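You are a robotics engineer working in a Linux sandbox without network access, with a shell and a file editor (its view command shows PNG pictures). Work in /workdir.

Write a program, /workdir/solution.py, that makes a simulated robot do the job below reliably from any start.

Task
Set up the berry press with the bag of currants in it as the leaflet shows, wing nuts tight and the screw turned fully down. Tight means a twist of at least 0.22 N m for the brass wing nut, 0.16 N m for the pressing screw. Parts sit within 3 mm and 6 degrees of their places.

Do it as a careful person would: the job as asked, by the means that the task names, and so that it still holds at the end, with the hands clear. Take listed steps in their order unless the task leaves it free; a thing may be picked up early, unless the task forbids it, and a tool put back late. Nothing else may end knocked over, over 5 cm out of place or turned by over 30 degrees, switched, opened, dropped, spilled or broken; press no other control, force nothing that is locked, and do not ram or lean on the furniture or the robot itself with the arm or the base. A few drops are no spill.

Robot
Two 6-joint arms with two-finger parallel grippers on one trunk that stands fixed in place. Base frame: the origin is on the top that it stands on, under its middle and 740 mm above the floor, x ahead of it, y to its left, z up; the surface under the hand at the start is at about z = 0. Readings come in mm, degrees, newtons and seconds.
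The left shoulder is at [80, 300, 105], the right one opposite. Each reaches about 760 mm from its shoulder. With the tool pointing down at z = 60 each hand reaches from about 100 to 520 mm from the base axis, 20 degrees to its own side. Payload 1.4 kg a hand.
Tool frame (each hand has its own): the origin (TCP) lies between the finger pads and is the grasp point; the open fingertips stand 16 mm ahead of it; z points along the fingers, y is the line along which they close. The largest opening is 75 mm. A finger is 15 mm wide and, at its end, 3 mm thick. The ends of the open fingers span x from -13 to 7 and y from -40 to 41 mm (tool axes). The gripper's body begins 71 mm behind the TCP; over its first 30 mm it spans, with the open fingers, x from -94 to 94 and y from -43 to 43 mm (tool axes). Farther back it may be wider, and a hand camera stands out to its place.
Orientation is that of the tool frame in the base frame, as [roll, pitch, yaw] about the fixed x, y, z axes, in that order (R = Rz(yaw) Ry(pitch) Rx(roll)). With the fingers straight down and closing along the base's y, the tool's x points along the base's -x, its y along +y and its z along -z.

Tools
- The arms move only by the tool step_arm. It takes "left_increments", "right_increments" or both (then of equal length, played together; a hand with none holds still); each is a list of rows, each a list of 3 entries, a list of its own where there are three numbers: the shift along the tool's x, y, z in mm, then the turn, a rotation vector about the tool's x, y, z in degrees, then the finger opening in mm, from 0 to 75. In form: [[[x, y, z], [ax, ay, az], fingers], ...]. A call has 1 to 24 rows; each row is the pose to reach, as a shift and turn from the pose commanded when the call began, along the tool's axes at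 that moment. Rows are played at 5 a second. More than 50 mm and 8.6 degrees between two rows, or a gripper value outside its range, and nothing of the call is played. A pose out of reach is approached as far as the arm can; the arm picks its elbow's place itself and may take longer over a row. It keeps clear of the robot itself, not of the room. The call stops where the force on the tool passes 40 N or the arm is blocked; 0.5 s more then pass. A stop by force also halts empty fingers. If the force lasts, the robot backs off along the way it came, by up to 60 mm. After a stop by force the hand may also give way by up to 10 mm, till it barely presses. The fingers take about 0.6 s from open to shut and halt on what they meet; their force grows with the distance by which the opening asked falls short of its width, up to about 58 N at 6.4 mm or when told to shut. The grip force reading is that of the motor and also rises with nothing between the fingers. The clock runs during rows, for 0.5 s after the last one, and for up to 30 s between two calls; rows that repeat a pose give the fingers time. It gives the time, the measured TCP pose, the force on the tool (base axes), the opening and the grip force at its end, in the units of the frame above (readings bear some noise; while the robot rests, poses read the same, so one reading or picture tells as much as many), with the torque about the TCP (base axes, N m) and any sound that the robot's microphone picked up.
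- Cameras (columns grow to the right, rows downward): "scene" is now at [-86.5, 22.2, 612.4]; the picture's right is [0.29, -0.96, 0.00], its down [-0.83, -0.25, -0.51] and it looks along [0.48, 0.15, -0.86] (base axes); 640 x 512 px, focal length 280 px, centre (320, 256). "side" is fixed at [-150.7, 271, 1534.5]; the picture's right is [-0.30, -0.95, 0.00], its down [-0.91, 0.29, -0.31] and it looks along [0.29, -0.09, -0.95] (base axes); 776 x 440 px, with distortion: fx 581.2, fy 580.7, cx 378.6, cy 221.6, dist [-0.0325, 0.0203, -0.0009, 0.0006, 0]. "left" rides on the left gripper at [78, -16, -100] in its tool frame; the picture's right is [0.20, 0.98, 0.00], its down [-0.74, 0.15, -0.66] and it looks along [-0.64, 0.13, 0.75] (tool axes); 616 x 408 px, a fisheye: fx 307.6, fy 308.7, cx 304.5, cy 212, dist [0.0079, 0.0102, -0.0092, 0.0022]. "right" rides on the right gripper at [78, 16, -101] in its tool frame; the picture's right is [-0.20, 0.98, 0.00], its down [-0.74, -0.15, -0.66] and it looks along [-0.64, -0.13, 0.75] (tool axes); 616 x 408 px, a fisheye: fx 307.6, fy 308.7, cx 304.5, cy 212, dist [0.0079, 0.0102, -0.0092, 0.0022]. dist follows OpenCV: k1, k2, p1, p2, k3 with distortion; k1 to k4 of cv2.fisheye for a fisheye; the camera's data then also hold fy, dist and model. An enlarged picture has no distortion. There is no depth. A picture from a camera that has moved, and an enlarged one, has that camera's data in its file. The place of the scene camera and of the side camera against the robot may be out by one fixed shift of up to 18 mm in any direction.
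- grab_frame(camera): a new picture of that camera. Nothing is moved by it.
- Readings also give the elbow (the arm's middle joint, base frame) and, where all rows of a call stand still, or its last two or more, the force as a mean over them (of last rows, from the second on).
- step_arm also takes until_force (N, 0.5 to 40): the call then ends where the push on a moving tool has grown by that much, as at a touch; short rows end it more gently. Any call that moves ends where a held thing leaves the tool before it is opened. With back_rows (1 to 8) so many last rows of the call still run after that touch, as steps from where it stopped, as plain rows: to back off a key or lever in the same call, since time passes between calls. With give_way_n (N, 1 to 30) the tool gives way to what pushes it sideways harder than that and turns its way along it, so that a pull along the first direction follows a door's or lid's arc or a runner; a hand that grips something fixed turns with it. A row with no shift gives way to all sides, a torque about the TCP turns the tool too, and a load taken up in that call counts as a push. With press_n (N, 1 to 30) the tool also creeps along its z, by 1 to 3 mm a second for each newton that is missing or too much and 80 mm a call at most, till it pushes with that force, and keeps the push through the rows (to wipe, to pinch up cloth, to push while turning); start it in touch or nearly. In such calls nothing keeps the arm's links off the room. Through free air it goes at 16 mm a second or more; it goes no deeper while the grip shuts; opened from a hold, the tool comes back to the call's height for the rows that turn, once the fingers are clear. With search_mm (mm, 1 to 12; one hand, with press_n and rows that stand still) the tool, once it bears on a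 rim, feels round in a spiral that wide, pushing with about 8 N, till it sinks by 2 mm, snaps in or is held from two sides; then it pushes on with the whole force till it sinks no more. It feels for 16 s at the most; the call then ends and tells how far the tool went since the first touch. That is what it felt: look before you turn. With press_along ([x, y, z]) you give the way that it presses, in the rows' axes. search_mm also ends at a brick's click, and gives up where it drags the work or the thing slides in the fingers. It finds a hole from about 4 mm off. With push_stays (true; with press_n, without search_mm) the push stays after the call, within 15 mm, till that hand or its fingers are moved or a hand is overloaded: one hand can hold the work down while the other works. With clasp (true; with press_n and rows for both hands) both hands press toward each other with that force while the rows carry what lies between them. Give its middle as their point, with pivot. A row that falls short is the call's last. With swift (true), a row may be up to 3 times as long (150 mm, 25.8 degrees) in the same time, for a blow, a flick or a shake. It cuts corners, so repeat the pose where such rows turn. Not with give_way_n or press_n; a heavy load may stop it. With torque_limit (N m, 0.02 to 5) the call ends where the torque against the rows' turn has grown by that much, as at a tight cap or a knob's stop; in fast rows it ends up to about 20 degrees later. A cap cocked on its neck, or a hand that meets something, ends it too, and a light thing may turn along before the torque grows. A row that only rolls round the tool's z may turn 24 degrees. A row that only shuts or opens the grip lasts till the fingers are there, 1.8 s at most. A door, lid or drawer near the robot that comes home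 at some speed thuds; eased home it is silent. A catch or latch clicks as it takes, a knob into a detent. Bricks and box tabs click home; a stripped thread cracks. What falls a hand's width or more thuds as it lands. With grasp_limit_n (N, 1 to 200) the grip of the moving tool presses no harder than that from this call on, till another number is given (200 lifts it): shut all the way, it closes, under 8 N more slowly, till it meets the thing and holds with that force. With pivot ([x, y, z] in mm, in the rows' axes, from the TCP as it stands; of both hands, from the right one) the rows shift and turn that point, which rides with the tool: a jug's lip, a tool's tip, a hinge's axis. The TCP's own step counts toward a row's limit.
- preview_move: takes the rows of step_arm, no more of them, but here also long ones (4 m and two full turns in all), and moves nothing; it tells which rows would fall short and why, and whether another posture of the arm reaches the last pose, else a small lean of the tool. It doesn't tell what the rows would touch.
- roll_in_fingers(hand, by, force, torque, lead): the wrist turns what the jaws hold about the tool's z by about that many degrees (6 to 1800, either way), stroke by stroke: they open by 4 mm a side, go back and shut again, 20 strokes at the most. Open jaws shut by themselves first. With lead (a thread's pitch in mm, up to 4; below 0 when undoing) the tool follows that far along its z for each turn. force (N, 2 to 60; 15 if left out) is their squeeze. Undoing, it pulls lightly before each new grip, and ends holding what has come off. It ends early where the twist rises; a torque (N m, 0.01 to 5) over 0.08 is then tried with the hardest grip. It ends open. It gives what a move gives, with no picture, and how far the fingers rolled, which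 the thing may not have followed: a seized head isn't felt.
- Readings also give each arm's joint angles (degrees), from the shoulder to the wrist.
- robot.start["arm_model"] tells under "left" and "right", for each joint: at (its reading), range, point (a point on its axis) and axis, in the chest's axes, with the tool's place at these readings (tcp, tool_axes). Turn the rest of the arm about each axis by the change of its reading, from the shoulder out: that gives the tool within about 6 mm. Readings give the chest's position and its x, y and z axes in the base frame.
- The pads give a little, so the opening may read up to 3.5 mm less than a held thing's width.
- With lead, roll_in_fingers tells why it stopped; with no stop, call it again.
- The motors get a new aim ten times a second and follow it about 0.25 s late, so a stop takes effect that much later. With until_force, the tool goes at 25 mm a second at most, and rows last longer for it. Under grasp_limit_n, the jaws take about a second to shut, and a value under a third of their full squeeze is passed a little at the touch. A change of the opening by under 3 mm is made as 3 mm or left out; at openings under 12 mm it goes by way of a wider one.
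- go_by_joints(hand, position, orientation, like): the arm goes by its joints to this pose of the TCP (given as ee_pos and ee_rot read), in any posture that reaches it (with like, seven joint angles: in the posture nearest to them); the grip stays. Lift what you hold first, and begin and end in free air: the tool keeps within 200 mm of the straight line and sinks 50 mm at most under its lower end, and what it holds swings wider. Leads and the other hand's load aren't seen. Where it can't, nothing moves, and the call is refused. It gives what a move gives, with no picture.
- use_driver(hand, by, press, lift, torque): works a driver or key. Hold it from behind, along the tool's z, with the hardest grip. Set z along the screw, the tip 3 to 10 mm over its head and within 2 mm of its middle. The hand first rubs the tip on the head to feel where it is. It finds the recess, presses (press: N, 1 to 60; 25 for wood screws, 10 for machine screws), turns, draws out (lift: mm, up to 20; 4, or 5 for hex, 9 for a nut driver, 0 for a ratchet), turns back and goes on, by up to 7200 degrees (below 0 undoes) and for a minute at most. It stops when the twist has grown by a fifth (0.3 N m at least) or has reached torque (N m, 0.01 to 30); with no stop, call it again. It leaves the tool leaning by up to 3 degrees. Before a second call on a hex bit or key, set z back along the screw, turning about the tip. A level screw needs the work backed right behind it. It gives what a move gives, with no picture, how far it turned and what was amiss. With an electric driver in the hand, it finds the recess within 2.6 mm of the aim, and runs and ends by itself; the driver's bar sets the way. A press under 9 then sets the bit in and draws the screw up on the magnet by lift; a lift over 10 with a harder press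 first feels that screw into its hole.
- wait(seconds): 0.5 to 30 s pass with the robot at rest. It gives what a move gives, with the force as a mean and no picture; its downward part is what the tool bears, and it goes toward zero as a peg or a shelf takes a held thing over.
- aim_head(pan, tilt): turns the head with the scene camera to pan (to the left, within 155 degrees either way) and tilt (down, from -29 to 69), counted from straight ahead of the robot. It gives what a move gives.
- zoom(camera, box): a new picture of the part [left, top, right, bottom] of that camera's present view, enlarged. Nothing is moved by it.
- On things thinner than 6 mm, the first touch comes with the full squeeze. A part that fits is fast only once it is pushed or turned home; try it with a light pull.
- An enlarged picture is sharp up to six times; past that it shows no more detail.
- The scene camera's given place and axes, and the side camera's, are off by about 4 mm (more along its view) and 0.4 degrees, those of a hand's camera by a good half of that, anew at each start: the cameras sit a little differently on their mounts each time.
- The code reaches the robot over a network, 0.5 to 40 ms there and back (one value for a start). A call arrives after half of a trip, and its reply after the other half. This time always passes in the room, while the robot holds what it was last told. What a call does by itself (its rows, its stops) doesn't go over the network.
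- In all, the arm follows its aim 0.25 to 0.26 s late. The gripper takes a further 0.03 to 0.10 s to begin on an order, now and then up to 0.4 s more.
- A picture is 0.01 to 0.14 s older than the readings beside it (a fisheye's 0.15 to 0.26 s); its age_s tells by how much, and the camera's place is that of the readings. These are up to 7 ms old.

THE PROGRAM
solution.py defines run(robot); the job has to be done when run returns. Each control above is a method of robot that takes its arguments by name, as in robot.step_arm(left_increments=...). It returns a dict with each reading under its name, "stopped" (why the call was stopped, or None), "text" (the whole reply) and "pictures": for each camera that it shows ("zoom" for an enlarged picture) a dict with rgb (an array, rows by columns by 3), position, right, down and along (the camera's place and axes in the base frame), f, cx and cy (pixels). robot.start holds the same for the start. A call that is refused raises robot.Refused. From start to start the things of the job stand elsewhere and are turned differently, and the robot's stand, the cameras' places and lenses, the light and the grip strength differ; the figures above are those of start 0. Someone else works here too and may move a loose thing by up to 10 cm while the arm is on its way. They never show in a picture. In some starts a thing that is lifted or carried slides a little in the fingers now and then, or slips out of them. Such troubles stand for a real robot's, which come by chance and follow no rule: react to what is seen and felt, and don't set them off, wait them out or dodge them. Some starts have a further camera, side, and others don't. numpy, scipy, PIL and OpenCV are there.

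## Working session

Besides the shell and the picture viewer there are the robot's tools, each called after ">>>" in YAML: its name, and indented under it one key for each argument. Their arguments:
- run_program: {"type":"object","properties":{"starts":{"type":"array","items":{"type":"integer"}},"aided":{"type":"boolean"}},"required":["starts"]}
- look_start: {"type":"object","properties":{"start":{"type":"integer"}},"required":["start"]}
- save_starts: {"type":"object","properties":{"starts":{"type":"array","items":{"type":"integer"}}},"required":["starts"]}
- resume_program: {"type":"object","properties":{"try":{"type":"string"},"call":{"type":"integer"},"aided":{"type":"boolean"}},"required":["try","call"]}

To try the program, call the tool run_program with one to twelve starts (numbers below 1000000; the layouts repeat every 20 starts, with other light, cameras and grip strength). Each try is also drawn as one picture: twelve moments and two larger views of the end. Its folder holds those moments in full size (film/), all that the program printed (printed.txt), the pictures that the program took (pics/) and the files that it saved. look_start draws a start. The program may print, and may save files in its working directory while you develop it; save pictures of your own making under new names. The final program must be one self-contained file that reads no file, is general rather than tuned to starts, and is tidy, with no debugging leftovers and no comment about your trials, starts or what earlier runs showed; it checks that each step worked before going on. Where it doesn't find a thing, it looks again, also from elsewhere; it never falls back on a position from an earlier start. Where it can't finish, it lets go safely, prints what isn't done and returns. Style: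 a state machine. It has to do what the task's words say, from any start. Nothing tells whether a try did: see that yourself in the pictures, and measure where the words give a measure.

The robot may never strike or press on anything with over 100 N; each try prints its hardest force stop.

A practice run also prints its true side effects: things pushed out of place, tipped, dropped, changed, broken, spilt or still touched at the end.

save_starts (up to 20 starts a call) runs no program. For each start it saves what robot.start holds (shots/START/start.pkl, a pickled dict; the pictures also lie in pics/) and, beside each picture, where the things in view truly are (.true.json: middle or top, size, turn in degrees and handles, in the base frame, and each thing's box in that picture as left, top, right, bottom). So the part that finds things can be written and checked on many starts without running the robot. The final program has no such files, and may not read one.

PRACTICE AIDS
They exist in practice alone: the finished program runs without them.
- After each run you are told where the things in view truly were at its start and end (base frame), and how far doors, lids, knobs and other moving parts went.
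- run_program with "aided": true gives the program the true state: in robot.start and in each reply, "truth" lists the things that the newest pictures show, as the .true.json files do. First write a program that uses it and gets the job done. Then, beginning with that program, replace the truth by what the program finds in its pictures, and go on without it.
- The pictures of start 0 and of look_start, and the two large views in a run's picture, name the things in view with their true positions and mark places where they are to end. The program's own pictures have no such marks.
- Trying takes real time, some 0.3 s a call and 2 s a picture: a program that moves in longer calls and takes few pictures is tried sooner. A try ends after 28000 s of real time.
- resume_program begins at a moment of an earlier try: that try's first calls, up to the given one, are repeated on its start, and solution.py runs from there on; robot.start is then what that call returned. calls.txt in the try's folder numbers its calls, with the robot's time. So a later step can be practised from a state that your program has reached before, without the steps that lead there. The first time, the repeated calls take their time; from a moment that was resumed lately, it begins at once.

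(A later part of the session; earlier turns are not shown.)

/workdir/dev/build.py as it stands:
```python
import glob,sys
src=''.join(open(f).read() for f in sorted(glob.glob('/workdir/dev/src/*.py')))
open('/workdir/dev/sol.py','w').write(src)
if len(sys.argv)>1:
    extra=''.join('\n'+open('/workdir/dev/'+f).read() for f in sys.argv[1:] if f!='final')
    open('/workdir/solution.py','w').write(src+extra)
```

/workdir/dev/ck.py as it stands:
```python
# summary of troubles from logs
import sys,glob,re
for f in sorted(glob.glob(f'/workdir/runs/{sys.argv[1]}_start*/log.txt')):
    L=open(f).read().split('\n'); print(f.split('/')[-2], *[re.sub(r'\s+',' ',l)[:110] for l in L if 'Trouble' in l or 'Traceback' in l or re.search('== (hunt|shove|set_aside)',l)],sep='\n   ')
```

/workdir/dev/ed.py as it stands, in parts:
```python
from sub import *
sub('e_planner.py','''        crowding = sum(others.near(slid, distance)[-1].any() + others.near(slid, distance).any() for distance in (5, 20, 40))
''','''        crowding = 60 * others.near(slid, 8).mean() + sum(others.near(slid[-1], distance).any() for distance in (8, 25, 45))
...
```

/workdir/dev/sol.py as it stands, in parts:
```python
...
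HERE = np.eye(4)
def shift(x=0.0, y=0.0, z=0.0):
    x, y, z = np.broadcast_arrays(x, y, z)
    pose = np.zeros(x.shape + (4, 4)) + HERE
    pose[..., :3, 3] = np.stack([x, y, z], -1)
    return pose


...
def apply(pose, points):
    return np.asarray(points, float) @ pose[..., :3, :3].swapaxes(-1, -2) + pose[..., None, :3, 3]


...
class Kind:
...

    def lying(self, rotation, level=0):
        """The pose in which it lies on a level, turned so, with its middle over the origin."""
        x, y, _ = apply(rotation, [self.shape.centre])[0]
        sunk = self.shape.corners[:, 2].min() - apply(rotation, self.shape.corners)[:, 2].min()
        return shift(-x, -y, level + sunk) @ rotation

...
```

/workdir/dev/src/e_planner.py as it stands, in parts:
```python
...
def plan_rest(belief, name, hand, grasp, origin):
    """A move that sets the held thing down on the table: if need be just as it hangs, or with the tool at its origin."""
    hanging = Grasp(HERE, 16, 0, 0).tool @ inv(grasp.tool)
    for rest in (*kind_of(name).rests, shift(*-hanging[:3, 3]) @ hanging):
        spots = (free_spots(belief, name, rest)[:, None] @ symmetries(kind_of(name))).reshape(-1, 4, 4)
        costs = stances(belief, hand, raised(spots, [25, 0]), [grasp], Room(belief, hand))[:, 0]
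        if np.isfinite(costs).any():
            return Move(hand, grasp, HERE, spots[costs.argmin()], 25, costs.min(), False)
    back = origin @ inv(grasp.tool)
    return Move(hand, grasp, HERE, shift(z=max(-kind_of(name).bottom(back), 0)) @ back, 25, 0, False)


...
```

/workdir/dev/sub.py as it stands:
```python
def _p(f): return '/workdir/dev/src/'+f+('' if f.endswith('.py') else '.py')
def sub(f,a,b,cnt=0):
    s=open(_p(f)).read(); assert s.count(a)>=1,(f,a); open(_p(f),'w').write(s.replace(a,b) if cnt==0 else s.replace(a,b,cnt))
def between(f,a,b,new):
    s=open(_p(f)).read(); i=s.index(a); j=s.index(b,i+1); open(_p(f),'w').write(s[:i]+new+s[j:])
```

```bash
cd /workdir/dev && export OMP_NUM_THREADS=1 && python3 - <<'E'
from sub import *
sub('b_shapes.py','''    def lying(self, rotation, level=0):''','''    def bottom(self, pose):
        return apply(pose, self.shape.corners)[:, 2].min()

    def lying(self, rotation, level=0):''',1)
sub('b_shapes.py','''        sunk = self.shape.corners[:, 2].min() - apply(rotation, self.shape.corners)[:, 2].min()
        return shift(-x, -y, level + sunk) @ rotation''','''        return shift(-x, -y, level + self.bottom(HERE) - self.bottom(rotation)) @ rotation''',1)
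sub('e_planner.py','''"""A move that sets the held thing down on the table: if need be just as it hangs, or with the tool at its origin."""''','''"""A move that sets the held thing down on the table: if need be just as it hangs, or back where it was taken."""''',1)
E
./cf stop=5 call=110; python3 build.py x_dev.py; awk 'length>120{print FNR}' sol.py
```

```text
(no output)
```

>>> resume_program:
  try: "050_start101"
  call: 110

```text
start 101: the program ran to its end; ended at 408 s after 166 calls; force stops 0; side effects: none; picture: runs/051_start101/film.png
truly, at the start (base frame, mm): wooden drain grid middle [420.0, 304.0, 8.0], turned 31.0 degrees; stave basket half middle [144.0, 147.0, 45.0], turned 106.0 degrees; stave basket half middle [402.0, 134.0, 45.0], turned -75.0 degrees; brass-headed pin middle [223.0, -505.0, 47.0], turned -54.0 degrees; brass-headed pin middle [256.0, -550.0, 47.0], turned -54.0 degrees; tied bag of currants middle [443.0, -2.0, 37.0], turned 99.0 degrees; green pressing disc middle [216.0, -331.0, 14.0], turned -101.0 degrees; green yoke middle [412.0, -374.0, 9.0], turned -76.0 degrees; brass wing nut middle [184.0, -67.0, 11.0], turned -86.0 degrees; brass wing nut middle [144.0, -160.0, 11.0], turned -130.0 degrees; pressing screw middle [208.0, -235.0, 11.0], turned 177.0 degrees; berry press leaflet middle [627.0, -193.0, 133.0], turned -92.0 degrees; pin holder middle [270.0, -505.0, 20.0], turned -54.0 degrees; must basin middle [640.0, 380.0, 43.0], turned -90.0 degrees
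truly, at the end (base frame, mm): wooden drain grid middle [300.0, -99.0, 38.0], turned -90.0 degrees; stave basket half middle [300.0, -125.0, 81.0], turned 91.0 degrees; stave basket half middle [299.0, -72.0, 81.0], turned -90.0 degrees; brass-headed pin middle [228.0, -100.0, 94.0], turned 45.0 degrees; brass-headed pin middle [372.0, -98.0, 94.0], turned -5.0 degrees; tied bag of currants middle [443.0, -2.0, 37.0], turned 99.0 degrees; green pressing disc middle [216.0, -331.0, 14.0], turned -101.0 degrees; green yoke middle [412.0, -374.0, 9.0], turned -76.0 degrees; brass wing nut middle [184.0, -67.0, 11.0], turned -86.0 degrees; brass wing nut middle [144.0, -160.0, 11.0], turned -130.0 degrees; pressing screw middle [208.0, -235.0, 11.0], turned 177.0 degrees; berry press leaflet middle [627.0, -193.0, 133.0], turned -92.0 degrees; pin holder middle [270.0, -505.0, 20.0], turned -54.0 degrees
right half: there is no clear way for the right arm
front pin: the pin has slipped out of the fingers
done 5 {'right half': 1, 'front pin': 1} {} sim 408 wall 331 calls 276 rss 204
```

```bash
cd /workdir/dev && ls /workdir/runs | tail -2; W=170 ./lg 051_start101 110 175 'see . press|tint|sift' | head -90
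```

```text
050_start105
051_start101
[110 191] resumed /workdir/runs/050_start101/st/0110_191.20_grasp.pkl 0.5582575694956515
[110 191] == grasp | right half half 2 wall 0
[111 193] >r 4r 0.7 0.9 19.4 | 0.0 -0.1 0.2 g22 @ 193.3 145.3 118.3 F 0.2 0.3 1.9 M -0.05 0.01 -0.02 gap 22.8 0.0 
[112 193] see r half 2 OK q0.72 v0.69 inn -0.4 -0.1 -0.4 -0.0 0.0 0.0 | at 137.0 174.6 0.0
[113 194] >r 5r 1.9 0.5 18.3 | -0.0 -0.4 0.1 g22 @ 193.9 150.9 99.7 F -2.0 -4.3 -0.8 M -0.04 0.01 0.00 gap 22.8 0.1 
[114 194] see r half 2 OK q0.67 v0.75 inn -0.1 -0.5 -0.1 0.0 0.1 -0.0 | at 136.9 174.6 0.0
[115 196] >r 3r 0.0 0.0 0.0 g0 grasp_limit_n=60 @ 194.1 151.4 99.4 F -1.2 -5.4 -0.7 M 0.04 -0.05 0.01 gap 6.3 57.8 
[116 197] >r 4r -10.1 0.3 -22.8 g0 @ 194.0 150.8 123.8 F -1.7 -4.6 -3.4 M 0.01 -0.09 0.00 gap 6.3 57.6 
[117 197] see r half 2 OK q0.73 v0.54 inn -4.1 10.7 -13.4 13.2 10.8 6.1 | at 149.6 191.6 20.2
[117 197] == carry | right half half 2 wall 8
[117 197] !! Trouble there is no clear way for the right arm
[117 197] == recover | right half half 2 wall 8
[118 197] see r half 2 OK q0.74 v0.73 inn -5.4 -0.7 -1.7 -1.2 1.4 -7.3 | at 149.5 198.3 20.9
[119 199] >r 4r -6.1 0.2 -13.7 g0 @ 194.2 151.2 138.3 F -0.7 -6.0 -3.8 M 0.05 -0.10 0.02 gap 6.0 58.2 
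[119 199] == set_aside | right half half 2 wall 12
[119 199] == carry | right half half 2 wall 13
[120 201] >r 4r -2.5 -0.5 -6.6 | -0.1 -0.0 0.3 g0 @ 194.3 149.6 146.0 F -1.1 -5.5 -4.0 M 0.08 -0.06 -0.01 gap 6.0 58.3 
[121 201] see r half 2 OK q0.74 v0.73 inn -0.4 -0.4 0.1 0.0 -0.0 -0.0 | at 148.8 198.3 43.8
[121 201] == set_down | right half half 2 wall 17
[122 203] >r 7r 10.5 -0.4 23.8 g0 until_force=16 @ 195.4 150.0 118.8 F 2.1 6.2 2.2 M -0.10 0.05 0.01 gap 6.0 57.5 
[123 203] see r half 2 OK q0.75 v0.73 inn 0.2 -1.3 1.4 -1.6 0.3 0.1 | at 148.4 196.7 17.0
[123 203] == release | right half half 2 wall 21
[124 204] >r 1r -0.0 0.0 0.0 g22 @ 195.2 150.5 118.8 F 1.2 1.7 0.3 M -0.06 0.00 0.00 gap 21.9 0.0 
[125 206] >r 5r -8.0 0.1 -38.1 | 0.2 0.0 0.0 g22 @ 193.9 143.9 155.9 F -0.4 -2.7 -3.0 M -0.01 -0.03 0.00 gap 21.9 0.0 
[125 206] == hunt | right half half 2 wall 23
[125 206] == search | right half half 2 wall 23
[126 211] >r 24r 722.7 -319.2 -344.8 | 66.3 -6.3 116.9 g22 @ 298.6 -711.7 173.6 F -2.8 5.3 -3.2 M 0.00 0.00 0.02 gap 21.9 0.1 
[127 214] >r 13r 226.4 -432.9 -168.1 | 40.2 -4.7 52.5 g22 @ -217.3 -692.8 180.6 F 1.2 0.1 -2.0 M 0.03 0.01 0.02 gap 21.9 0.1 
[130 216] see s nut 2 OK q0.77 v1.01 inn -2.5 -1.9 -2.8 0.9 -0.2 0.9 | press -116.3 29.4 0.0 0.0 0.0 94.1
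[130 216] discover s half 2 150.0 160.5 0.0 FOUND 156.2 174.4 45.0 tilt 0 10s
[131 232] >r 24r 607.3 345.6 -487.9 | -83.5 -21.0 -144.9 g22 @ 513.8 -254.7 164.8 F -6.1 -1.1 -2.8 M 0.03 -0.07 -0.05 gap 21.9 0.1 
[132 235] >r 13r -89.8 483.4 -111.8 | -24.2 -17.2 -83.5 g22 @ 183.6 126.4 162.9 F -0.7 3.0 0.3 M -0.01 -0.04 0.00 gap 21.9 0.0 
[133 236] >r 1r -0.0 0.0 0.0 g75 @ 182.8 125.5 161.4 F 0.0 -0.7 -0.3 M -0.02 0.03 -0.01 gap 75.0 0.0 
[134 236] see r half 2 OK q0.68 v0.95 inn -4.9 1.7 1.0 0.1 0.3 0.1 | at 150.8 204.4 0.0
[135 242] >r 19r 1.2 25.1 -6.0 | -26.6 -1.5 136.3 g75 @ 167.4 105.6 160.0 F 1.8 2.7 1.0 M -0.04 -0.02 -0.04 gap 75.0 0.0 
[136 242] see r half 2 OK q0.68 v0.90 inn -1.5 1.1 0.5 0.0 0.0 -0.3 | at 151.0 205.0 0.0
[136 242] == audit | right half half 2 wall 65
[137 245] >r 8r -36.3 -190.2 -179.3 | 25.3 -25.3 -34.1 g75 @ 252.4 -137.7 215.4 F 2.4 1.5 1.9 M 0.05 0.00 -0.02 gap 75.0 0.0 
[138 245] see r half 1 OK q0.65 v0.92 inn -1.1 0.5 0.5 -0.0 0.1 -0.6 | press 0.3 0.7 35.8 -0.1 -0.3 90.1
[138 245] == plan | right half half 2 wall 69
[138 245] == approach | right half half 2 right lean 24 w6.4 cost 2.0 final True wall 70
[139 248] >r 9r -96.2 280.7 119.3 | -13.2 -3.9 -35.2 g22 @ 202.1 166.9 139.9 F -2.6 -6.0 -1.9 M -0.02 0.04 0.00 gap 22.8 0.1 
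[140 248] see r half 2 OK q0.71 v0.64 inn -0.3 0.2 -0.5 0.0 -0.1 0.0 | at 150.9 205.5 0.0
[140 248] == grasp | right half half 2 wall 74
[141 250] >r 4r 0.8 -0.7 22.5 | -0.2 -0.5 -0.5 g22 @ 205.2 175.4 120.2 F 0.6 0.3 1.7 M -0.03 0.00 -0.04 gap 22.8 0.0 
[142 250] see r half 2 OK q0.71 v0.65 inn 0.2 0.4 -0.4 -0.1 0.0 0.1 | at 151.2 205.4 0.0
[143 252] >r 5r 3.8 -0.9 18.4 | -0.1 0.2 0.1 g22 @ 206.9 178.9 101.5 F 0.0 0.7 1.3 M -0.01 0.00 -0.03 gap 22.8 0.0 
[144 252] see r half 2 OK q0.68 v0.72 inn 0.0 -0.2 -0.3 -0.0 0.1 -0.0 | at 151.2 205.4 0.0
[145 253] >r 3r 0.0 0.0 0.0 g0 grasp_limit_n=60 @ 206.7 179.7 101.4 F -1.5 -6.0 -0.8 M 0.07 -0.04 0.03 gap 6.3 57.8 
[146 255] >r 4r -10.2 0.3 -22.8 g0 @ 207.2 176.1 122.9 F -2.4 -6.8 -5.3 M 0.03 -0.09 0.01 gap 6.3 58.3 
[147 255] see r half 2 OK q0.74 v0.65 inn -2.0 3.0 -2.5 3.4 1.3 -1.1 | at 156.2 204.6 19.1
[147 255] == carry | right half half 2 wall 84
[148 261] >r 24r 208.9 -233.7 -182.0 | 2.3 1.1 11.6 g0 @ 349.0 -146.1 202.3 F -3.7 -2.4 -6.2 M -0.01 -0.20 0.00 gap 6.3 57.8 
[149 261] see r half 1 OK q0.74 v0.32 inn -0.4 0.3 0.6 -0.0 -0.2 -0.5 | press 0.0 0.7 36.0 -0.1 -0.3 89.8
[149 261] see r half 2 OK q0.71 v0.67 inn -3.1 0.7 -1.1 0.9 3.8 0.0 | press 3.1 -6.3 107.5 4.8 2.7 -90.4
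[149 261] == fit | right half half 2 wall 95
[150 262] >r 3r 7.1 -2.0 5.6 | 1.0 4.7 -0.5 g0 @ 348.8 -149.8 194.4 F -3.4 -1.7 -3.6 M 0.03 -0.13 -0.01 gap 6.3 57.7 
[151 262] see r half 1 OK q0.68 v0.56 inn 0.0 0.1 -0.2 0.1 0.2 0.1 | press -0.1 0.6 36.0 -0.1 -0.3 89.8
[151 262] see r half 2 OK q0.71 v0.66 inn 0.0 -0.3 0.2 -0.1 0.0 0.1 | press 0.5 -17.2 98.1 0.3 0.4 -90.1
[152 264] >r 2r 0.9 0.1 -0.3 | 0.3 0.1 -0.1 g0 @ 348.4 -149.7 194.7 F 2.1 0.3 -0.2 M 0.04 -0.08 0.00 gap 6.3 58.0 
[153 264] see r half 1 OK q0.75 v0.53 inn 0.6 0.1 0.3 0.1 -0.2 0.1 | press -0.2 0.9 36.0 0.0 -0.2 89.9
[153 264] see r half 2 OK q0.71 v0.65 inn -0.0 -0.2 -0.0 0.1 -0.0 -0.1 | press -0.2 -17.5 97.9 0.1 0.5 -90.0
[154 266] >r 7r 10.1 -0.8 29.8 | 0.2 0.1 -0.1 g0 @ 346.0 -151.1 162.8 F 3.7 1.7 0.7 M -0.01 -0.07 0.00 gap 6.3 57.9 
[155 266] see r half 1 OK q0.69 v0.65 inn 0.5 0.1 0.2 0.1 -0.4 -0.1 | press -0.4 1.2 36.0 0.1 -0.3 89.8
[155 266] see r half 2 OK q0.70 v0.54 inn -0.2 -0.2 -0.6 -0.0 0.1 -0.0 | press -3.6 -20.7 65.6 -1.1 0.2 -90.0
[156 267] >r 2r -1.2 -0.8 -0.2 | 0.3 -0.6 -0.1 g0 @ 347.1 -150.2 162.8 F 2.5 1.6 -2.4 M 0.01 -0.05 0.05 gap 6.3 57.7 
[157 267] see r half 1 OK q0.70 v0.65 inn 0.7 0.0 0.1 0.1 -0.3 0.0 | press -0.4 1.6 36.0 0.2 -0.3 89.9
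[157 267] see r half 2 OK q0.71 v0.54 inn -0.0 0.0 0.1 0.0 0.0 0.1 | press -1.5 -19.4 65.2 -0.4 -0.0 -90.0
[158 269] >r 6r 7.3 -0.5 25.4 | 0.1 -0.2 0.1 g0 @ 348.3 -149.7 137.2 F 2.6 0.8 -1.0 M 0.01 -0.04 -0.01 gap 6.3 58.1 
[159 269] see r half 1 OK q0.67 v0.63 inn -0.5 -0.0 -0.4 0.0 0.0 -0.1 | press -0.4 1.2 35.9 0.2 -0.3 89.8
[159 269] see r half 2 OK q0.69 v0.42 inn -0.3 0.1 -0.1 -0.0 0.0 0.1 | press 0.3 -18.3 39.4 0.1 -0.1 -89.9
[160 271] >r 2r 0.6 0.5 2.8 | -0.0 0.1 0.2 g0 @ 347.2 -149.6 133.8 F 3.0 0.2 2.4 M 0.06 0.03 0.04 gap 6.3 58.1 
[161 271] see r half 1 OK q0.68 v0.64 inn -0.1 0.0 -0.3 -0.0 0.1 0.1 | press -0.4 1.1 35.9 0.1 -0.2 89.8
[161 271] see r half 2 OK q0.71 v0.43 inn -0.3 -0.0 0.1 -0.1 0.1 0.0 | press -0.5 -18.2 36.2 0.1 -0.1 -90.1
[162 272] >r 4r -14.8 8.8 5.0 | -0.0 0.1 -0.0 g0 @ 346.7 -131.7 134.2 F -3.2 -1.8 -2.6 M -0.01 -0.03 0.05 gap 6.3 58.3 
[163 272] see r half 1 OK q0.64 v0.62 inn -0.3 -0.0 -0.2 0.2 0.0 0.0 | press -0.4 0.8 35.9 0.2 -0.2 89.8
[163 272] see r half 2 OK q0.71 v0.62 inn 0.2 -0.1 -0.1 -0.1 -0.0 -0.1 | press -0.7 -0.3 36.3 0.3 -0.2 -90.1
[163 272] == release | right half half 2 wall 117
[164 274] >r 1r 0.0 0.0 0.0 g22 @ 348.7 -130.7 135.0 F -4.3 -1.4 -1.5 M 0.03 -0.02 0.01 gap 22.2 0.1 
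[165 275] >r 5r -8.1 0.1 -39.8 | 0.2 -0.2 -0.1 g22 @ 346.4 -134.7 174.3 F -2.3 -0.6 -1.8 M 0.03 0.01 -0.03 gap 22.2 0.0 
[165 275] == check | right half half 2 wall 119
[166 275] see r half 1 OK q0.70 v0.62 inn 0.5 -0.1 -0.1 -0.1 -0.6 -0.4 | press -0.5 1.0 35.8 0.2 -0.3 89.6
[166 275] see r half 2 OK q0.70 v0.57 inn 1.2 -1.6 0.2 0.0 -0.3 -0.1 | press -0.1 -0.3 36.2 -0.2 -0.2 -90.2
[166 275] == plan | front pin half 2 wall 121
[166 275] == approach | front pin pin 1 right lean 24 w14.8 cost 1.3 final True wall 122
[167 280] >r 15r 386.1 -113.8 -88.0 | 40.7 -3.5 102.3 g29 @ 248.5 -531.4 133.6 F 1.6 -2.4 1.8 M 0.05 -0.02 0.04 gap 29.4 0.0 
[168 280] see r holder OK q0.65 v0.48 inn 2.0 -2.0 0.2 -0.3 0.1 -0.1 | at 270.2 -503.8 0.0
[168 280] see r pin 1 OK q0.75 v0.71 inn 0.9 -0.0 -1.5 0.2 0.9 -0.3 | at 255.9 -548.5 5.9
[168 280] == grasp | front pin pin 1 wall 126
[169 282] >r 4r 1.6 -2.1 21.8 | 0.1 0.1 0.1 g29 @ 250.1 -539.6 114.2 F 0.4 0.8 1.2 M 0.04 0.04 -0.01 gap 29.4 0.1 
```

```bash
cd /workdir/dev && cp -r src src_bak12; ./cf; python3 build.py x_dev.py
```

```text
(no output)
```

>>> run_program:
  starts: [106,107,108,109,110,111]

```text
start 106: the program ran to its end; ended at 1195 s after 841 calls; force stops 0; side effects: none; picture: runs/052_start106/film.png
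truly, at the start (base frame, mm): wooden drain grid middle [417.0, 479.0, 8.0], turned -50.0 degrees; stave basket half middle [170.0, 334.0, 45.0], turned -11.0 degrees; stave basket half middle [238.0, 521.0, 45.0], turned -115.0 degrees; brass-headed pin middle [182.0, -124.0, 47.0], turned -102.0 degrees; brass-headed pin middle [170.0, -179.0, 47.0], turned -102.0 degrees; tied bag of currants middle [482.0, 284.0, 37.0], turned 34.0 degrees; green pressing disc middle [133.0, 114.0, 14.0], turned 6.0 degrees; green yoke middle [525.0, 45.0, 9.0], turned -70.0 degrees; brass wing nut middle [343.0, -11.0, 11.0], turned 35.0 degrees; brass wing nut middle [277.0, -42.0, 11.0], turned 43.0 degrees; pressing screw middle [416.0, -229.0, 10.0], turned 94.0 degrees; pin holder middle [214.0, -160.0, 20.0], turned -102.0 degrees
truly, at the end (base frame, mm): wooden drain grid middle [349.0, 150.0, 38.0], turned -90.0 degrees; stave basket half middle [349.0, 125.0, 81.0], turned 90.0 degrees; stave basket half middle [350.0, 177.0, 81.0], turned -90.0 degrees; brass-headed pin middle [277.0, 151.0, 94.0], turned -56.0 degrees; brass-headed pin middle [422.0, 150.0, 94.0], turned -42.0 degrees; tied bag of currants middle [349.0, 151.0, 83.0], turned 39.0 degrees; green pressing disc middle [350.0, 151.0, 112.0], turned 21.0 degrees; green yoke middle [350.0, 149.0, 153.0], turned -90.0 degrees; brass wing nut middle [350.0, 50.0, 169.0], turned 34.0 degrees; brass wing nut middle [350.0, 250.0, 169.0], turned 68.0 degrees; pressing screw middle [350.0, 149.0, 170.0], turned 116.0 degrees
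The press is set up.
done 11 {} {'right half': 1, 'left half': 1, 'yoke': 1} sim 1195 wall 1772 calls 841 rss 475

start 107: the program ran to its end; ended at 1324 s after 882 calls; force stops 1, the hardest at 55 N; side effects: none; picture: runs/052_start107/film.png
truly, at the start (base frame, mm): wooden drain grid middle [501.0, -200.0, 8.0], turned 142.0 degrees; stave basket half middle [180.0, -154.0, 45.0], turned 121.0 degrees; stave basket half middle [262.0, 71.0, 45.0], turned 80.0 degrees; brass-headed pin middle [272.0, -610.0, 47.0], turned -99.0 degrees; brass-headed pin middle [263.0, -666.0, 47.0], turned -99.0 degrees; tied bag of currants middle [484.0, 195.0, 37.0], turned -147.0 degrees; green pressing disc middle [200.0, -389.0, 14.0], turned 31.0 degrees; green yoke middle [497.0, -670.0, 9.0], turned 135.0 degrees; brass wing nut middle [378.0, -465.0, 11.0], turned -103.0 degrees; brass wing nut middle [550.0, -373.0, 11.0], turned -142.0 degrees; pressing screw middle [96.0, -614.0, 10.0], turned -101.0 degrees; pin holder middle [305.0, -644.0, 20.0], turned -99.0 degrees; must basin middle [690.0, 230.0, 43.0], turned -90.0 degrees
truly, at the end (base frame, mm): wooden drain grid middle [349.0, -250.0, 38.0], turned -91.0 degrees; stave basket half middle [349.0, -277.0, 81.0], turned 89.0 degrees; stave basket half middle [350.0, -224.0, 81.0], turned -90.0 degrees; brass-headed pin middle [278.0, -250.0, 94.0], turned -48.0 degrees; brass-headed pin middle [422.0, -251.0, 94.0], turned -51.0 degrees; tied bag of currants middle [352.0, -250.0, 83.0], turned 115.0 degrees; green pressing disc middle [350.0, -250.0, 112.0], turned 120.0 degrees; green yoke middle [350.0, -249.0, 153.0], turned -90.0 degrees; brass wing nut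 middle [350.0, -350.0, 169.0], turned -26.0 degrees; brass wing nut middle [350.0, -150.0, 169.0], turned -155.0 degrees; pressing screw middle [350.0, -249.0, 170.0], turned 63.0 degrees
right half: the right arm was stopped: stopped in row 5 (right hand): the held thing left the tool; the commanded pose is now the measured one
right half: the right arm was stopped: stopped in row 16 (right hand): the force on the tool passed its limit at 55 N (the readings are from after the stop); the commanded pose is now the measured one
right half: the right arm was stopped: stopped in row 24 (right hand): the held thing left the tool; the commanded pose is now the measured one
back pin: the pin does not go into its place
The press is set up.
done 11 {'right half': 3, 'back pin': 1} {'right half': 1, 'left half': 1} sim 1324 wall 1920 calls 882 rss 473

start 108: the program ran to its end; ended at 1135 s after 807 calls; force stops 0; side effects: none; picture: runs/052_start108/film.png
truly, at the start (base frame, mm): wooden drain grid middle [337.0, 670.0, 8.0], turned -154.0 degrees; stave basket half middle [186.0, 283.0, 45.0], turned -21.0 degrees; stave basket half middle [135.0, 536.0, 45.0], turned -110.0 degrees; brass-headed pin middle [288.0, -124.0, 47.0], turned -118.0 degrees; brass-headed pin middle [262.0, -173.0, 47.0], turned -118.0 degrees; tied bag of currants middle [425.0, 478.0, 37.0], turned -101.0 degrees; green pressing disc middle [247.0, 53.0, 14.0], turned 152.0 degrees; green yoke middle [414.0, -119.0, 9.0], turned -89.0 degrees; brass wing nut middle [154.0, -79.0, 11.0], turned 145.0 degrees; brass wing nut middle [441.0, 85.0, 11.0], turned 136.0 degrees; pressing screw middle [548.0, 20.0, 10.0], turned -68.0 degrees; pin holder middle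 [309.0, -167.0, 20.0], turned -118.0 degrees; berry press leaflet middle [699.0, 250.0, 133.0], turned -90.0 degrees
truly, at the end (base frame, mm): wooden drain grid middle [350.0, 250.0, 38.0], turned 90.0 degrees; stave basket half middle [349.0, 223.0, 81.0], turned 90.0 degrees; stave basket half middle [350.0, 276.0, 81.0], turned -90.0 degrees; brass-headed pin middle [277.0, 249.0, 94.0], turned -62.0 degrees; brass-headed pin middle [422.0, 249.0, 94.0], turned -48.0 degrees; tied bag of currants middle [350.0, 250.0, 83.0], turned -142.0 degrees; green pressing disc middle [350.0, 251.0, 112.0], turned -179.0 degrees; green yoke middle [351.0, 250.0, 153.0], turned -90.0 degrees; brass wing nut middle [350.0, 150.0, 169.0], turned 172.0 degrees; brass wing nut middle [350.0, 350.0, 169.0], turned 160.0 degrees; pressing screw middle [351.0, 250.0, 170.0], turned 31.0 degrees
The press is set up.
done 11 {} {'left half': 1, 'right half': 1} sim 1135 wall 1657 calls 807 rss 484

start 109: the program ran to its end; ended at 1159 s after 792 calls; force stops 0; side effects: none; picture: runs/052_start109/film.png
truly, at the start (base frame, mm): wooden drain grid middle [504.0, 431.0, 8.0], turned 3.0 degrees; stave basket half middle [117.0, 155.0, 45.0], turned 127.0 degrees; stave basket half middle [344.0, 494.0, 45.0], turned -95.0 degrees; brass-headed pin middle [201.0, -332.0, 47.0], turned -80.0 degrees; brass-headed pin middle [211.0, -387.0, 47.0], turned -80.0 degrees; tied bag of currants middle [387.0, 303.0, 37.0], turned 179.0 degrees; green pressing disc middle [176.0, -42.0, 14.0], turned 81.0 degrees; green yoke middle [406.0, -307.0, 9.0], turned -94.0 degrees; brass wing nut middle [541.0, -163.0, 11.0], turned -135.0 degrees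; brass wing nut middle [500.0, 141.0, 11.0], turned -26.0 degrees; pressing screw middle [238.0, -194.0, 10.0], turned -114.0 degrees; pin holder middle [244.0, -352.0, 20.0], turned -80.0 degrees; berry press leaflet middle [712.0, 80.0, 133.0], turned -90.0 degrees; must basin middle [690.0, 530.0, 43.0], turned -90.0 degrees
truly, at the end (base frame, mm): wooden drain grid middle [349.0, 50.0, 38.0], turned -90.0 degrees; stave basket half middle [350.0, 24.0, 81.0], turned 91.0 degrees; stave basket half middle [349.0, 75.0, 81.0], turned -89.0 degrees; brass-headed pin middle [421.0, 51.0, 94.0], turned -70.0 degrees; brass-headed pin middle [278.0, 48.0, 94.0], turned 16.0 degrees; tied bag of currants middle [350.0, 50.0, 83.0], turned 131.0 degrees; green pressing disc middle [349.0, 49.0, 112.0], turned 111.0 degrees; green yoke middle [350.0, 50.0, 153.0], turned -90.0 degrees; brass wing nut middle [350.0, -50.0, 169.0], turned -160.0 degrees; brass wing nut middle [350.0, 150.0, 169.0], turned -35.0 degrees; pressing screw middle [350.0, 50.0, 170.0], turned 117.0 degrees
The press is set up.
done 11 {} {'right half': 1, 'yoke': 1} sim 1160 wall 1654 calls 792 rss 486

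start 110: the program ran to its end; ended at 1101 s after 796 calls; force stops 0; side effects: none; picture: runs/052_start110/film.png
truly, at the start (base frame, mm): wooden drain grid middle [342.0, 195.0, 8.0], turned 96.0 degrees; stave basket half middle [165.0, 72.0, 45.0], turned -33.0 degrees; stave basket half middle [260.0, 353.0, 45.0], turned 38.0 degrees; brass-headed pin middle [244.0, -353.0, 47.0], turned -107.0 degrees; brass-headed pin middle [228.0, -407.0, 47.0], turned -107.0 degrees; tied bag of currants middle [522.0, 116.0, 37.0], turned 1.0 degrees; green pressing disc middle [158.0, -104.0, 14.0], turned 32.0 degrees; green yoke middle [487.0, -424.0, 9.0], turned 73.0 degrees; brass wing nut middle [323.0, -516.0, 11.0], turned -129.0 degrees; brass wing nut middle [259.0, -274.0, 11.0], turned -137.0 degrees; pressing screw middle [300.0, -399.0, 49.0], turned -107.0 degrees; pin holder middle [273.0, -391.0, 20.0], turned -107.0 degrees; must basin middle [690.0, 430.0, 43.0], turned -90.0 degrees; berry press leaflet middle [691.0, -11.0, 133.0], turned -88.0 degrees
truly, at the end (base frame, mm): wooden drain grid middle [349.0, -50.0, 38.0], turned 90.0 degrees; stave basket half middle [350.0, -24.0, 81.0], turned -90.0 degrees; stave basket half middle [350.0, -76.0, 81.0], turned 90.0 degrees; brass-headed pin middle [278.0, -50.0, 94.0], turned -12.0 degrees; brass-headed pin middle [422.0, -50.0, 94.0], turned -29.0 degrees; tied bag of currants middle [350.0, -50.0, 83.0], turned -34.0 degrees; green pressing disc middle [350.0, -49.0, 112.0], turned 32.0 degrees; green yoke middle [350.0, -50.0, 153.0], turned 90.0 degrees; brass wing nut middle [350.0, -150.0, 169.0], turned 21.0 degrees; brass wing nut middle [350.0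, 50.0, 169.0], turned -142.0 degrees; pressing screw middle [350.0, -50.0, 170.0], turned 45.0 degrees
The press is set up.
done 11 {} {'right half': 1, 'bag': 1, 'yoke': 1} sim 1101 wall 1599 calls 796 rss 501

start 111: the program ran to its end; ended at 1581 s after 964 calls; force stops 0; side effects: none; picture: runs/052_start111/film.png
truly, at the start (base frame, mm): wooden drain grid middle [507.0, 290.0, 8.0], turned -93.0 degrees; stave basket half middle [140.0, 121.0, 45.0], turned -76.0 degrees; stave basket half middle [263.0, 377.0, 45.0], turned 37.0 degrees; brass-headed pin middle [245.0, -342.0, 47.0], turned -97.0 degrees; brass-headed pin middle [239.0, -398.0, 47.0], turned -97.0 degrees; tied bag of currants middle [441.0, 137.0, 37.0], turned -139.0 degrees; green pressing disc middle [297.0, -232.0, 14.0], turned -120.0 degrees; green yoke middle [459.0, -333.0, 9.0], turned -97.0 degrees; brass wing nut middle [139.0, -426.0, 11.0], turned -7.0 degrees; brass wing nut middle [289.0, -468.0, 11.0], turned -131.0 degrees; pressing screw middle [115.0, -90.0, 10.0], turned -92.0 degrees; pin holder middle [280.0, -375.0, 20.0], turned -97.0 degrees; must basin middle [640.0, 480.0, 43.0], turned -90.0 degrees; berry press leaflet middle [637.0, -40.0, 133.0], turned -86.0 degrees
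truly, at the end (base frame, mm): wooden drain grid middle [300.0, 1.0, 38.0], turned -90.0 degrees; stave basket half middle [300.0, 27.0, 81.0], turned -89.0 degrees; stave basket half middle [300.0, -25.0, 81.0], turned 90.0 degrees; brass-headed pin middle [372.0, 1.0, 94.0], turned -59.0 degrees; brass-headed pin middle [229.0, 0.0, 94.0], turned -14.0 degrees; tied bag of currants middle [298.0, 2.0, 83.0], turned -152.0 degrees; green pressing disc middle [300.0, 0.0, 112.0], turned -89.0 degrees; green yoke middle [300.0, 1.0, 153.0], turned -90.0 degrees; brass wing nut middle [57.0, -463.0, 11.0], turned -14.0 degrees; brass wing nut middle [300.0, 100.0, 169.0], turned -130.0 degrees; pressing screw middle [115.0, -90.0, 10.0], turned -92.0 degrees
right nut: the nut is not to be seen
right nut: the nut is not to be seen
right nut: the nut is not to be seen
right nut: the nut is not to be seen
right nut: the nut is not to be seen
right nut: the nut is not to be seen
right nut: the nut is not to be seen
right nut: the nut is not to be seen
right nut: the nut is not to be seen
right nut: the nut is not to be seen
Not done: right nut, screw
done 9 {'right nut': 10} {} sim 1581 wall 1945 calls 964 rss 490
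```

```bash
cd /workdir/dev && python3 ck.py 052
```

```text
052_start106
052_start107
   [121 187] !! Trouble the right arm was stopped: stopped in row 5 (right hand): the held thing left the tool; t
   [122 188] == hunt | right half half 1 wall 258
   [146 262] !! Trouble the right arm was stopped: stopped in row 16 (right hand): the force on the tool passed i
   [149 264] == set_aside | right half half 1 wall 377
   [150 272] !! Trouble the right arm was stopped: stopped in row 24 (right hand): the held thing left the tool; 
   [151 273] == hunt | right half half 1 wall 389
   [332 513] !! Trouble the pin does not go into its place
052_start108
052_start109
052_start110
052_start111
   [482 700] == hunt | right nut nut 2 wall 1036
   [531 790] !! Trouble the nut is not to be seen
   [579 877] !! Trouble the nut is not to be seen
   [627 965] !! Trouble the nut is not to be seen
   [675 1052] !! Trouble the nut is not to be seen
   [723 1140] !! Trouble the nut is not to be seen
   [771 1227] !! Trouble the nut is not to be seen
   [819 1315] !! Trouble the nut is not to be seen
   [867 1402] !! Trouble the nut is not to be seen
   [915 1490] !! Trouble the nut is not to be seen
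   [963 1577] !! Trouble the nut is not to be seen
```

```bash
cd /workdir/dev && W=190 ./lg 052_start111 478 531 'see . (press|half|pin|holder|screw|yoke)|tint' | grep -v '>[lr] ' | cut -c1-190 | head -60; ls /workdir/runs/052_start111/ov | grep disc.jpg | head -30 | tr '\n' ' '
```

```text
[478 688] see l nut 1 OK q0.71 v0.89 inn 0.8 -0.1 0.3 -0.5 -0.3 -0.9 | press 0.1 99.5 157.8 -0.4 -0.2 49.6
[478 688] == plan | right nut nut 1 wall 1024
[480 695] == approach | right nut nut 2 right lean 32 w21 cost 3.6 final True wall 1030
[482 700] see r nut 2 NO q0.05 v0.95 inn 0.3 1.4 7.9 -1.2 3.7 -2.0 | at 137.7 -425.8 0.0
[482 700] == hunt | right nut nut 2 wall 1036
[482 700] == search | right nut nut 2 wall 1036
[487 708] discover s nut 2 137.7 -425.8 0.0 NO 0s
[491 719] discover l nut 2 137.7 -425.8 0.0 NO 0s
[494 729] discover s nut 2 190.0 -300.0 0.0 NO 0s
[497 733] sift 0.48 q0.73 t0 64 -464 11 | 0.48L q0.69 t0 64 -464 11 | 0.46L q0.65 t0 63 -460 21 | 0.41L q0.66 t180 63 -460 21
[497 733] discover r nut 2 100.0 -600.0 0.0 FOUND 61.5 -462.2 11.0 tilt 0 1s
[499 737] discover s nut 2 190.0 -600.0 0.0 NO 0s
[501 740] discover r nut 2 330.0 -680.0 0.0 NO 0s
[503 743] discover r nut 2 480.0 -450.0 0.0 NO 0s
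[505 747] discover s nut 2 490.0 -300.0 0.0 NO 0s
[506 747] discover s nut 2 490.0 -600.0 0.0 NO 0s
[508 753] discover r nut 2 450.0 -180.0 0.0 NO 0s
[512 760] discover s nut 2 190.0 0.0 0.0 NO 0s
[513 760] discover s nut 2 490.0 0.0 0.0 NO 0s
[515 765] discover l nut 2 450.0 180.0 0.0 NO 0s
[517 770] discover s nut 2 190.0 300.0 0.0 NO 0s
[518 770] discover s nut 2 490.0 300.0 0.0 NO 0s
[520 776] discover l nut 2 250.0 420.0 0.0 NO 0s
[522 779] discover l nut 2 480.0 450.0 0.0 NO 0s
[524 782] discover l nut 2 100.0 600.0 0.0 NO 0s
[528 786] discover s nut 2 190.0 600.0 0.0 NO 0s
[529 786] discover s nut 2 490.0 600.0 0.0 NO 0s
[531 790] discover l nut 2 330.0 680.0 0.0 NO 0s
[531 790] !! Trouble the nut is not to be seen
[531 790] == recover | right nut nut 2 wall 1125
0487_nut2_disc.jpg 0491_nut2_disc.jpg 0494_nut2_disc.jpg 0497_nut2_disc.jpg 0499_nut2_disc.jpg 0501_nut2_disc.jpg 0503_nut2_disc.jpg 0505_nut2_disc.jpg 0506_nut2_disc.jpg 0508_nut2_disc.jpg 0512_nut2_disc.jpg 0513_nut2_disc.jpg 0515_nut2_disc.jpg 0517_nut2_disc.jpg 0518_nut2_disc.jpg 0520_nut2_disc.jpg 0522_nut2_disc.jpg 0524_nut2_disc.jpg 0528_nut2_disc.jpg 0529_nut2_disc.jpg 0531_nut2_disc.jpg 0537_nut2_disc.jpg 0540_nut2_disc.jpg 0543_nut2_disc.jpg 0545_nut2_disc.jpg 0547_nut2_disc.jpg 0549_nut2_disc.jpg 0551_nut2_disc.jpg 0553_nut2_disc.jpg 0554_nut2_disc.jpg 
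```

```bash
cd /workdir/dev && W=200 ./lg 052_start107 116 152 'see . (press|pin|holder|screw|yoke|bag|nut|disc|grid)|tint|sift' | cut -c1-200
```

```text
[116 182] >r 5r 3.1 0.9 19.2 | -0.0 -0.2 -0.2 g22 @ 161.3 -188.8 100.2 F -0.7 1.1 1.6 M -0.03 -0.01 -0.04 gap 22.1 0.1 
[117 182] see r half 1 OK q0.59 v0.84 inn 0.6 0.1 -0.1 0.0 0.0 -0.0 | at 166.0 -130.7 0.0
[118 183] >r 3r 0.0 0.0 0.0 g0 grasp_limit_n=60 @ 161.5 -188.9 99.7 F 0.5 0.6 0.7 M -0.07 0.00 0.00 gap 5.9 55.4 
[119 185] >r 4r -10.2 -0.3 -22.8 g0 @ 159.8 -188.8 123.2 F 0.5 -3.0 -3.4 M -0.02 0.04 0.04 gap 5.9 56.0 
[120 185] see r half 1 OK q0.62 v0.83 inn -1.3 0.4 0.6 0.1 0.1 0.4 | at 162.8 -130.3 23.6
[120 185] == carry | right half half 1 wall 254
[121 187] >r 18r -182.7 -110.4 -8.9 | 12.6 0.8 28.9 g0 @ 219.2 -180.9 212.0 F -1.1 -0.2 -3.4 M 0.01 -0.01 -0.07 gap 0.0 42.7 STOP 5 (right hand): the held thing left the tool; the commanded pose is no
[121 187] !! Trouble the right arm was stopped: STOP 5 (right hand): the held thing left the tool; the commanded pose is now the measured one
[121 187] == recover | right half half 1 wall 257
[122 188] > wait r seconds=1 @ 219.3 -180.9 212.0 F -0.1 0.2 -0.5 M 0.01 0.05 0.00 gap 0.0 42.7 
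[122 188] == hunt | right half half 1 wall 258
[122 188] == search | right half half 1 wall 258
[123 192] >r 16r 20.8 -68.9 14.3 | -15.0 -1.3 -117.2 g0 @ 199.5 -242.5 176.6 F 0.1 0.9 1.9 M -0.02 0.00 -0.04 gap 0.0 42.7 
[124 193] >r 1r 0.0 0.0 0.0 g75 @ 200.0 -242.7 176.8 F -1.3 -0.5 -2.8 M -0.01 -0.05 -0.01 gap 74.9 0.1 
[125 193] discover r half 1 249.7 -139.2 0.0 FOUND 184.8 -251.2 34.5 tilt 92 11s
[126 210] >r 24r 378.5 273.3 -211.0 | -63.7 -58.1 -152.5 g75 @ 5.8 -716.1 200.4 F 1.3 1.7 -1.6 M 0.04 0.02 0.05 gap 74.9 0.1 
[127 211] >r 6r 52.9 -214.4 24.2 | 16.9 -0.2 33.0 g75 @ -212.4 -689.9 177.7 F 4.2 3.8 -2.8 M 0.06 -0.06 -0.01 gap 74.9 0.1 
[128 217] >l 24r 594.0 -384.9 -513.7 | 63.2 47.0 61.4 g75 @ 548.6 269.8 193.9 F -6.4 -1.2 -3.7 M -0.01 -0.07 -0.04 gap 74.9 0.1 
[129 220] >l 15r 566.8 -64.7 -40.9 | -10.5 49.2 31.0 g75 @ 196.5 -177.3 155.4 F -3.5 6.2 -3.2 M -0.07 -0.02 -0.02 gap 74.9 0.1 
[130 220] see l half 1 OK q0.68 v0.90 inn -0.1 1.0 1.0 0.5 -0.8 1.8 | at 182.1 -206.8 61.8
[131 227] >l 24r -18.7 -17.4 0.7 | -20.8 -6.7 172.9 g75 @ 213.3 -193.1 154.7 F 2.1 -4.9 1.7 M 0.05 0.02 0.04 gap 74.9 0.0 
[132 227] see l half 1 OK q0.62 v0.92 inn -1.2 -1.6 0.9 0.3 0.5 1.6 | at 181.9 -207.0 62.4
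[132 227] == audit | right half half 1 wall 317
[133 230] >l 6r 83.2 52.8 -62.6 | -10.6 26.6 -16.6 g75 @ 308.2 -196.8 226.2 F -2.0 6.3 -3.1 M -0.04 0.01 -0.01 gap 74.9 0.1 
[134 230] see l half 2 OK q0.65 v0.75 inn 1.0 -1.5 -1.7 0.6 0.4 0.1 | press 0.8 -0.4 36.0 -0.2 0.0 90.1
[134 230] == plan | right half half 1 wall 321
[135 241] >l 24r 587.0 -569.3 -364.1 | -27.7 73.6 -129.8 g75 @ 367.5 693.9 199.3 F 2.7 2.0 0.3 M -0.02 0.05 0.05 gap 74.9 0.1 
[136 244] >l 15r 516.1 214.4 -190.0 | -44.1 15.4 -89.8 g75 @ -219.5 689.7 181.9 F -3.1 3.5 2.4 M -0.10 -0.01 0.03 gap 74.9 0.1 
[136 244] == approach | right half half 1 right lean 56 w6.4 cost 9.4 final False wall 342
[137 248] >r 17r 468.8 153.4 -304.9 | -2.2 74.1 -31.3 g22 @ 227.3 -325.5 109.7 F 2.3 -1.8 -0.4 M -0.08 -0.03 0.10 gap 22.8 0.1 
[138 248] see r half 1 OK q0.59 v1.02 inn -4.7 -2.4 -1.5 -0.1 0.7 0.0 | at 178.6 -206.5 63.2
[138 248] == grasp | right half half 1 wall 349
[139 251] >r 4r 1.1 -2.5 20.0 | 0.2 1.3 0.1 g22 @ 226.1 -313.6 94.5 F -0.7 -0.8 1.8 M 0.01 0.06 0.06 gap 22.8 0.0 
[140 251] see r half 1 OK q0.59 v0.97 inn -0.2 -0.3 -0.0 -0.2 0.4 -0.0 | at 178.1 -206.7 63.2
[141 253] >r 5r -5.4 0.2 18.2 | 0.2 0.1 -0.4 g22 @ 227.4 -307.5 77.5 F -0.9 -0.5 1.3 M 0.00 0.04 0.01 gap 22.8 0.0 
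[142 253] see r half 1 OK q0.59 v0.96 inn -0.7 0.9 -0.1 0.1 -0.1 0.2 | at 178.4 -206.7 63.3
[143 255] >r 3r 0.0 0.0 0.0 g0 grasp_limit_n=60 @ 228.0 -307.5 77.7 F 0.6 -2.0 -0.3 M 0.04 -0.09 -0.08 gap 5.9 56.0 
[144 256] >r 4r 15.0 0.3 -20.0 g0 @ 229.4 -310.8 97.7 F 0.9 -0.2 -3.2 M -0.10 -0.12 -0.03 gap 5.9 55.8 
[145 256] see r half 1 OK q0.61 v0.96 inn -1.1 -0.4 1.0 -0.1 -0.1 0.3 | at 179.5 -211.3 82.5
[145 256] == carry | right half half 1 wall 362
[146 262] >r 24r 250.6 140.7 158.2 | -10.6 -55.8 -102.1 g0 @ 304.5 -346.0 118.4 F 4.0 0.5 -0.6 M -0.04 -0.02 -0.03 gap 5.9 55.7 STOP 16 (right hand): the force on the tool passed its limit at 55 N (th
[146 262] !! Trouble the right arm was stopped: STOP 16 (right hand): the force on the tool passed its limit at 55 N (the readings are from after the stop); the commanded pose is now the measured one
[146 262] == recover | right half half 1 wall 372
[147 262] see r half 1 NO q0.18 v0.82 inn 0.6 2.9 -3.4 4.3 13.5 3.4 | at 222.3 -345.8 39.8
[148 262] see r half 1 NO q0.38 v0.65 inn -51.2 12.9 -29.4 8.5 44.4 -0.6 | at 222.5 -345.5 39.8
[149 264] >r 4r -4.4 -1.5 -14.3 g0 @ 310.9 -343.6 131.4 F -1.7 -0.7 -4.1 M 0.02 -0.16 -0.01 gap 5.9 56.0 
[149 264] == set_aside | right half half 1 wall 377
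[149 264] == carry | right half half 1 wall 377
[150 272] >r 24r 120.4 248.8 -147.0 | -55.9 -24.8 -52.3 g0 @ 406.4 -58.3 226.6 F -1.5 -1.8 -0.8 M -0.09 0.03 0.00 gap 0.0 42.9 STOP 24 (right hand): the held thing left the tool; the commanded pose is
[150 272] !! Trouble the right arm was stopped: STOP 24 (right hand): the held thing left the tool; the commanded pose is now the measured one
[150 272] == recover | right half half 1 wall 387
[151 273] > wait r seconds=1 @ 406.4 -58.6 226.7 F 0.5 -0.4 -0.8 M -0.01 -0.04 0.03 gap 0.0 42.8 
[151 273] == hunt | right half half 1 wall 389
[151 273] == search | right half half 1 wall 389
[152 276] >r 11r 82.8 -76.8 -45.0 | 8.4 36.7 -11.7 g0 @ 364.4 -153.8 170.7 F 4.4 -1.0 5.7 M 0.01 0.14 0.02 gap 0.0 43.2 
```

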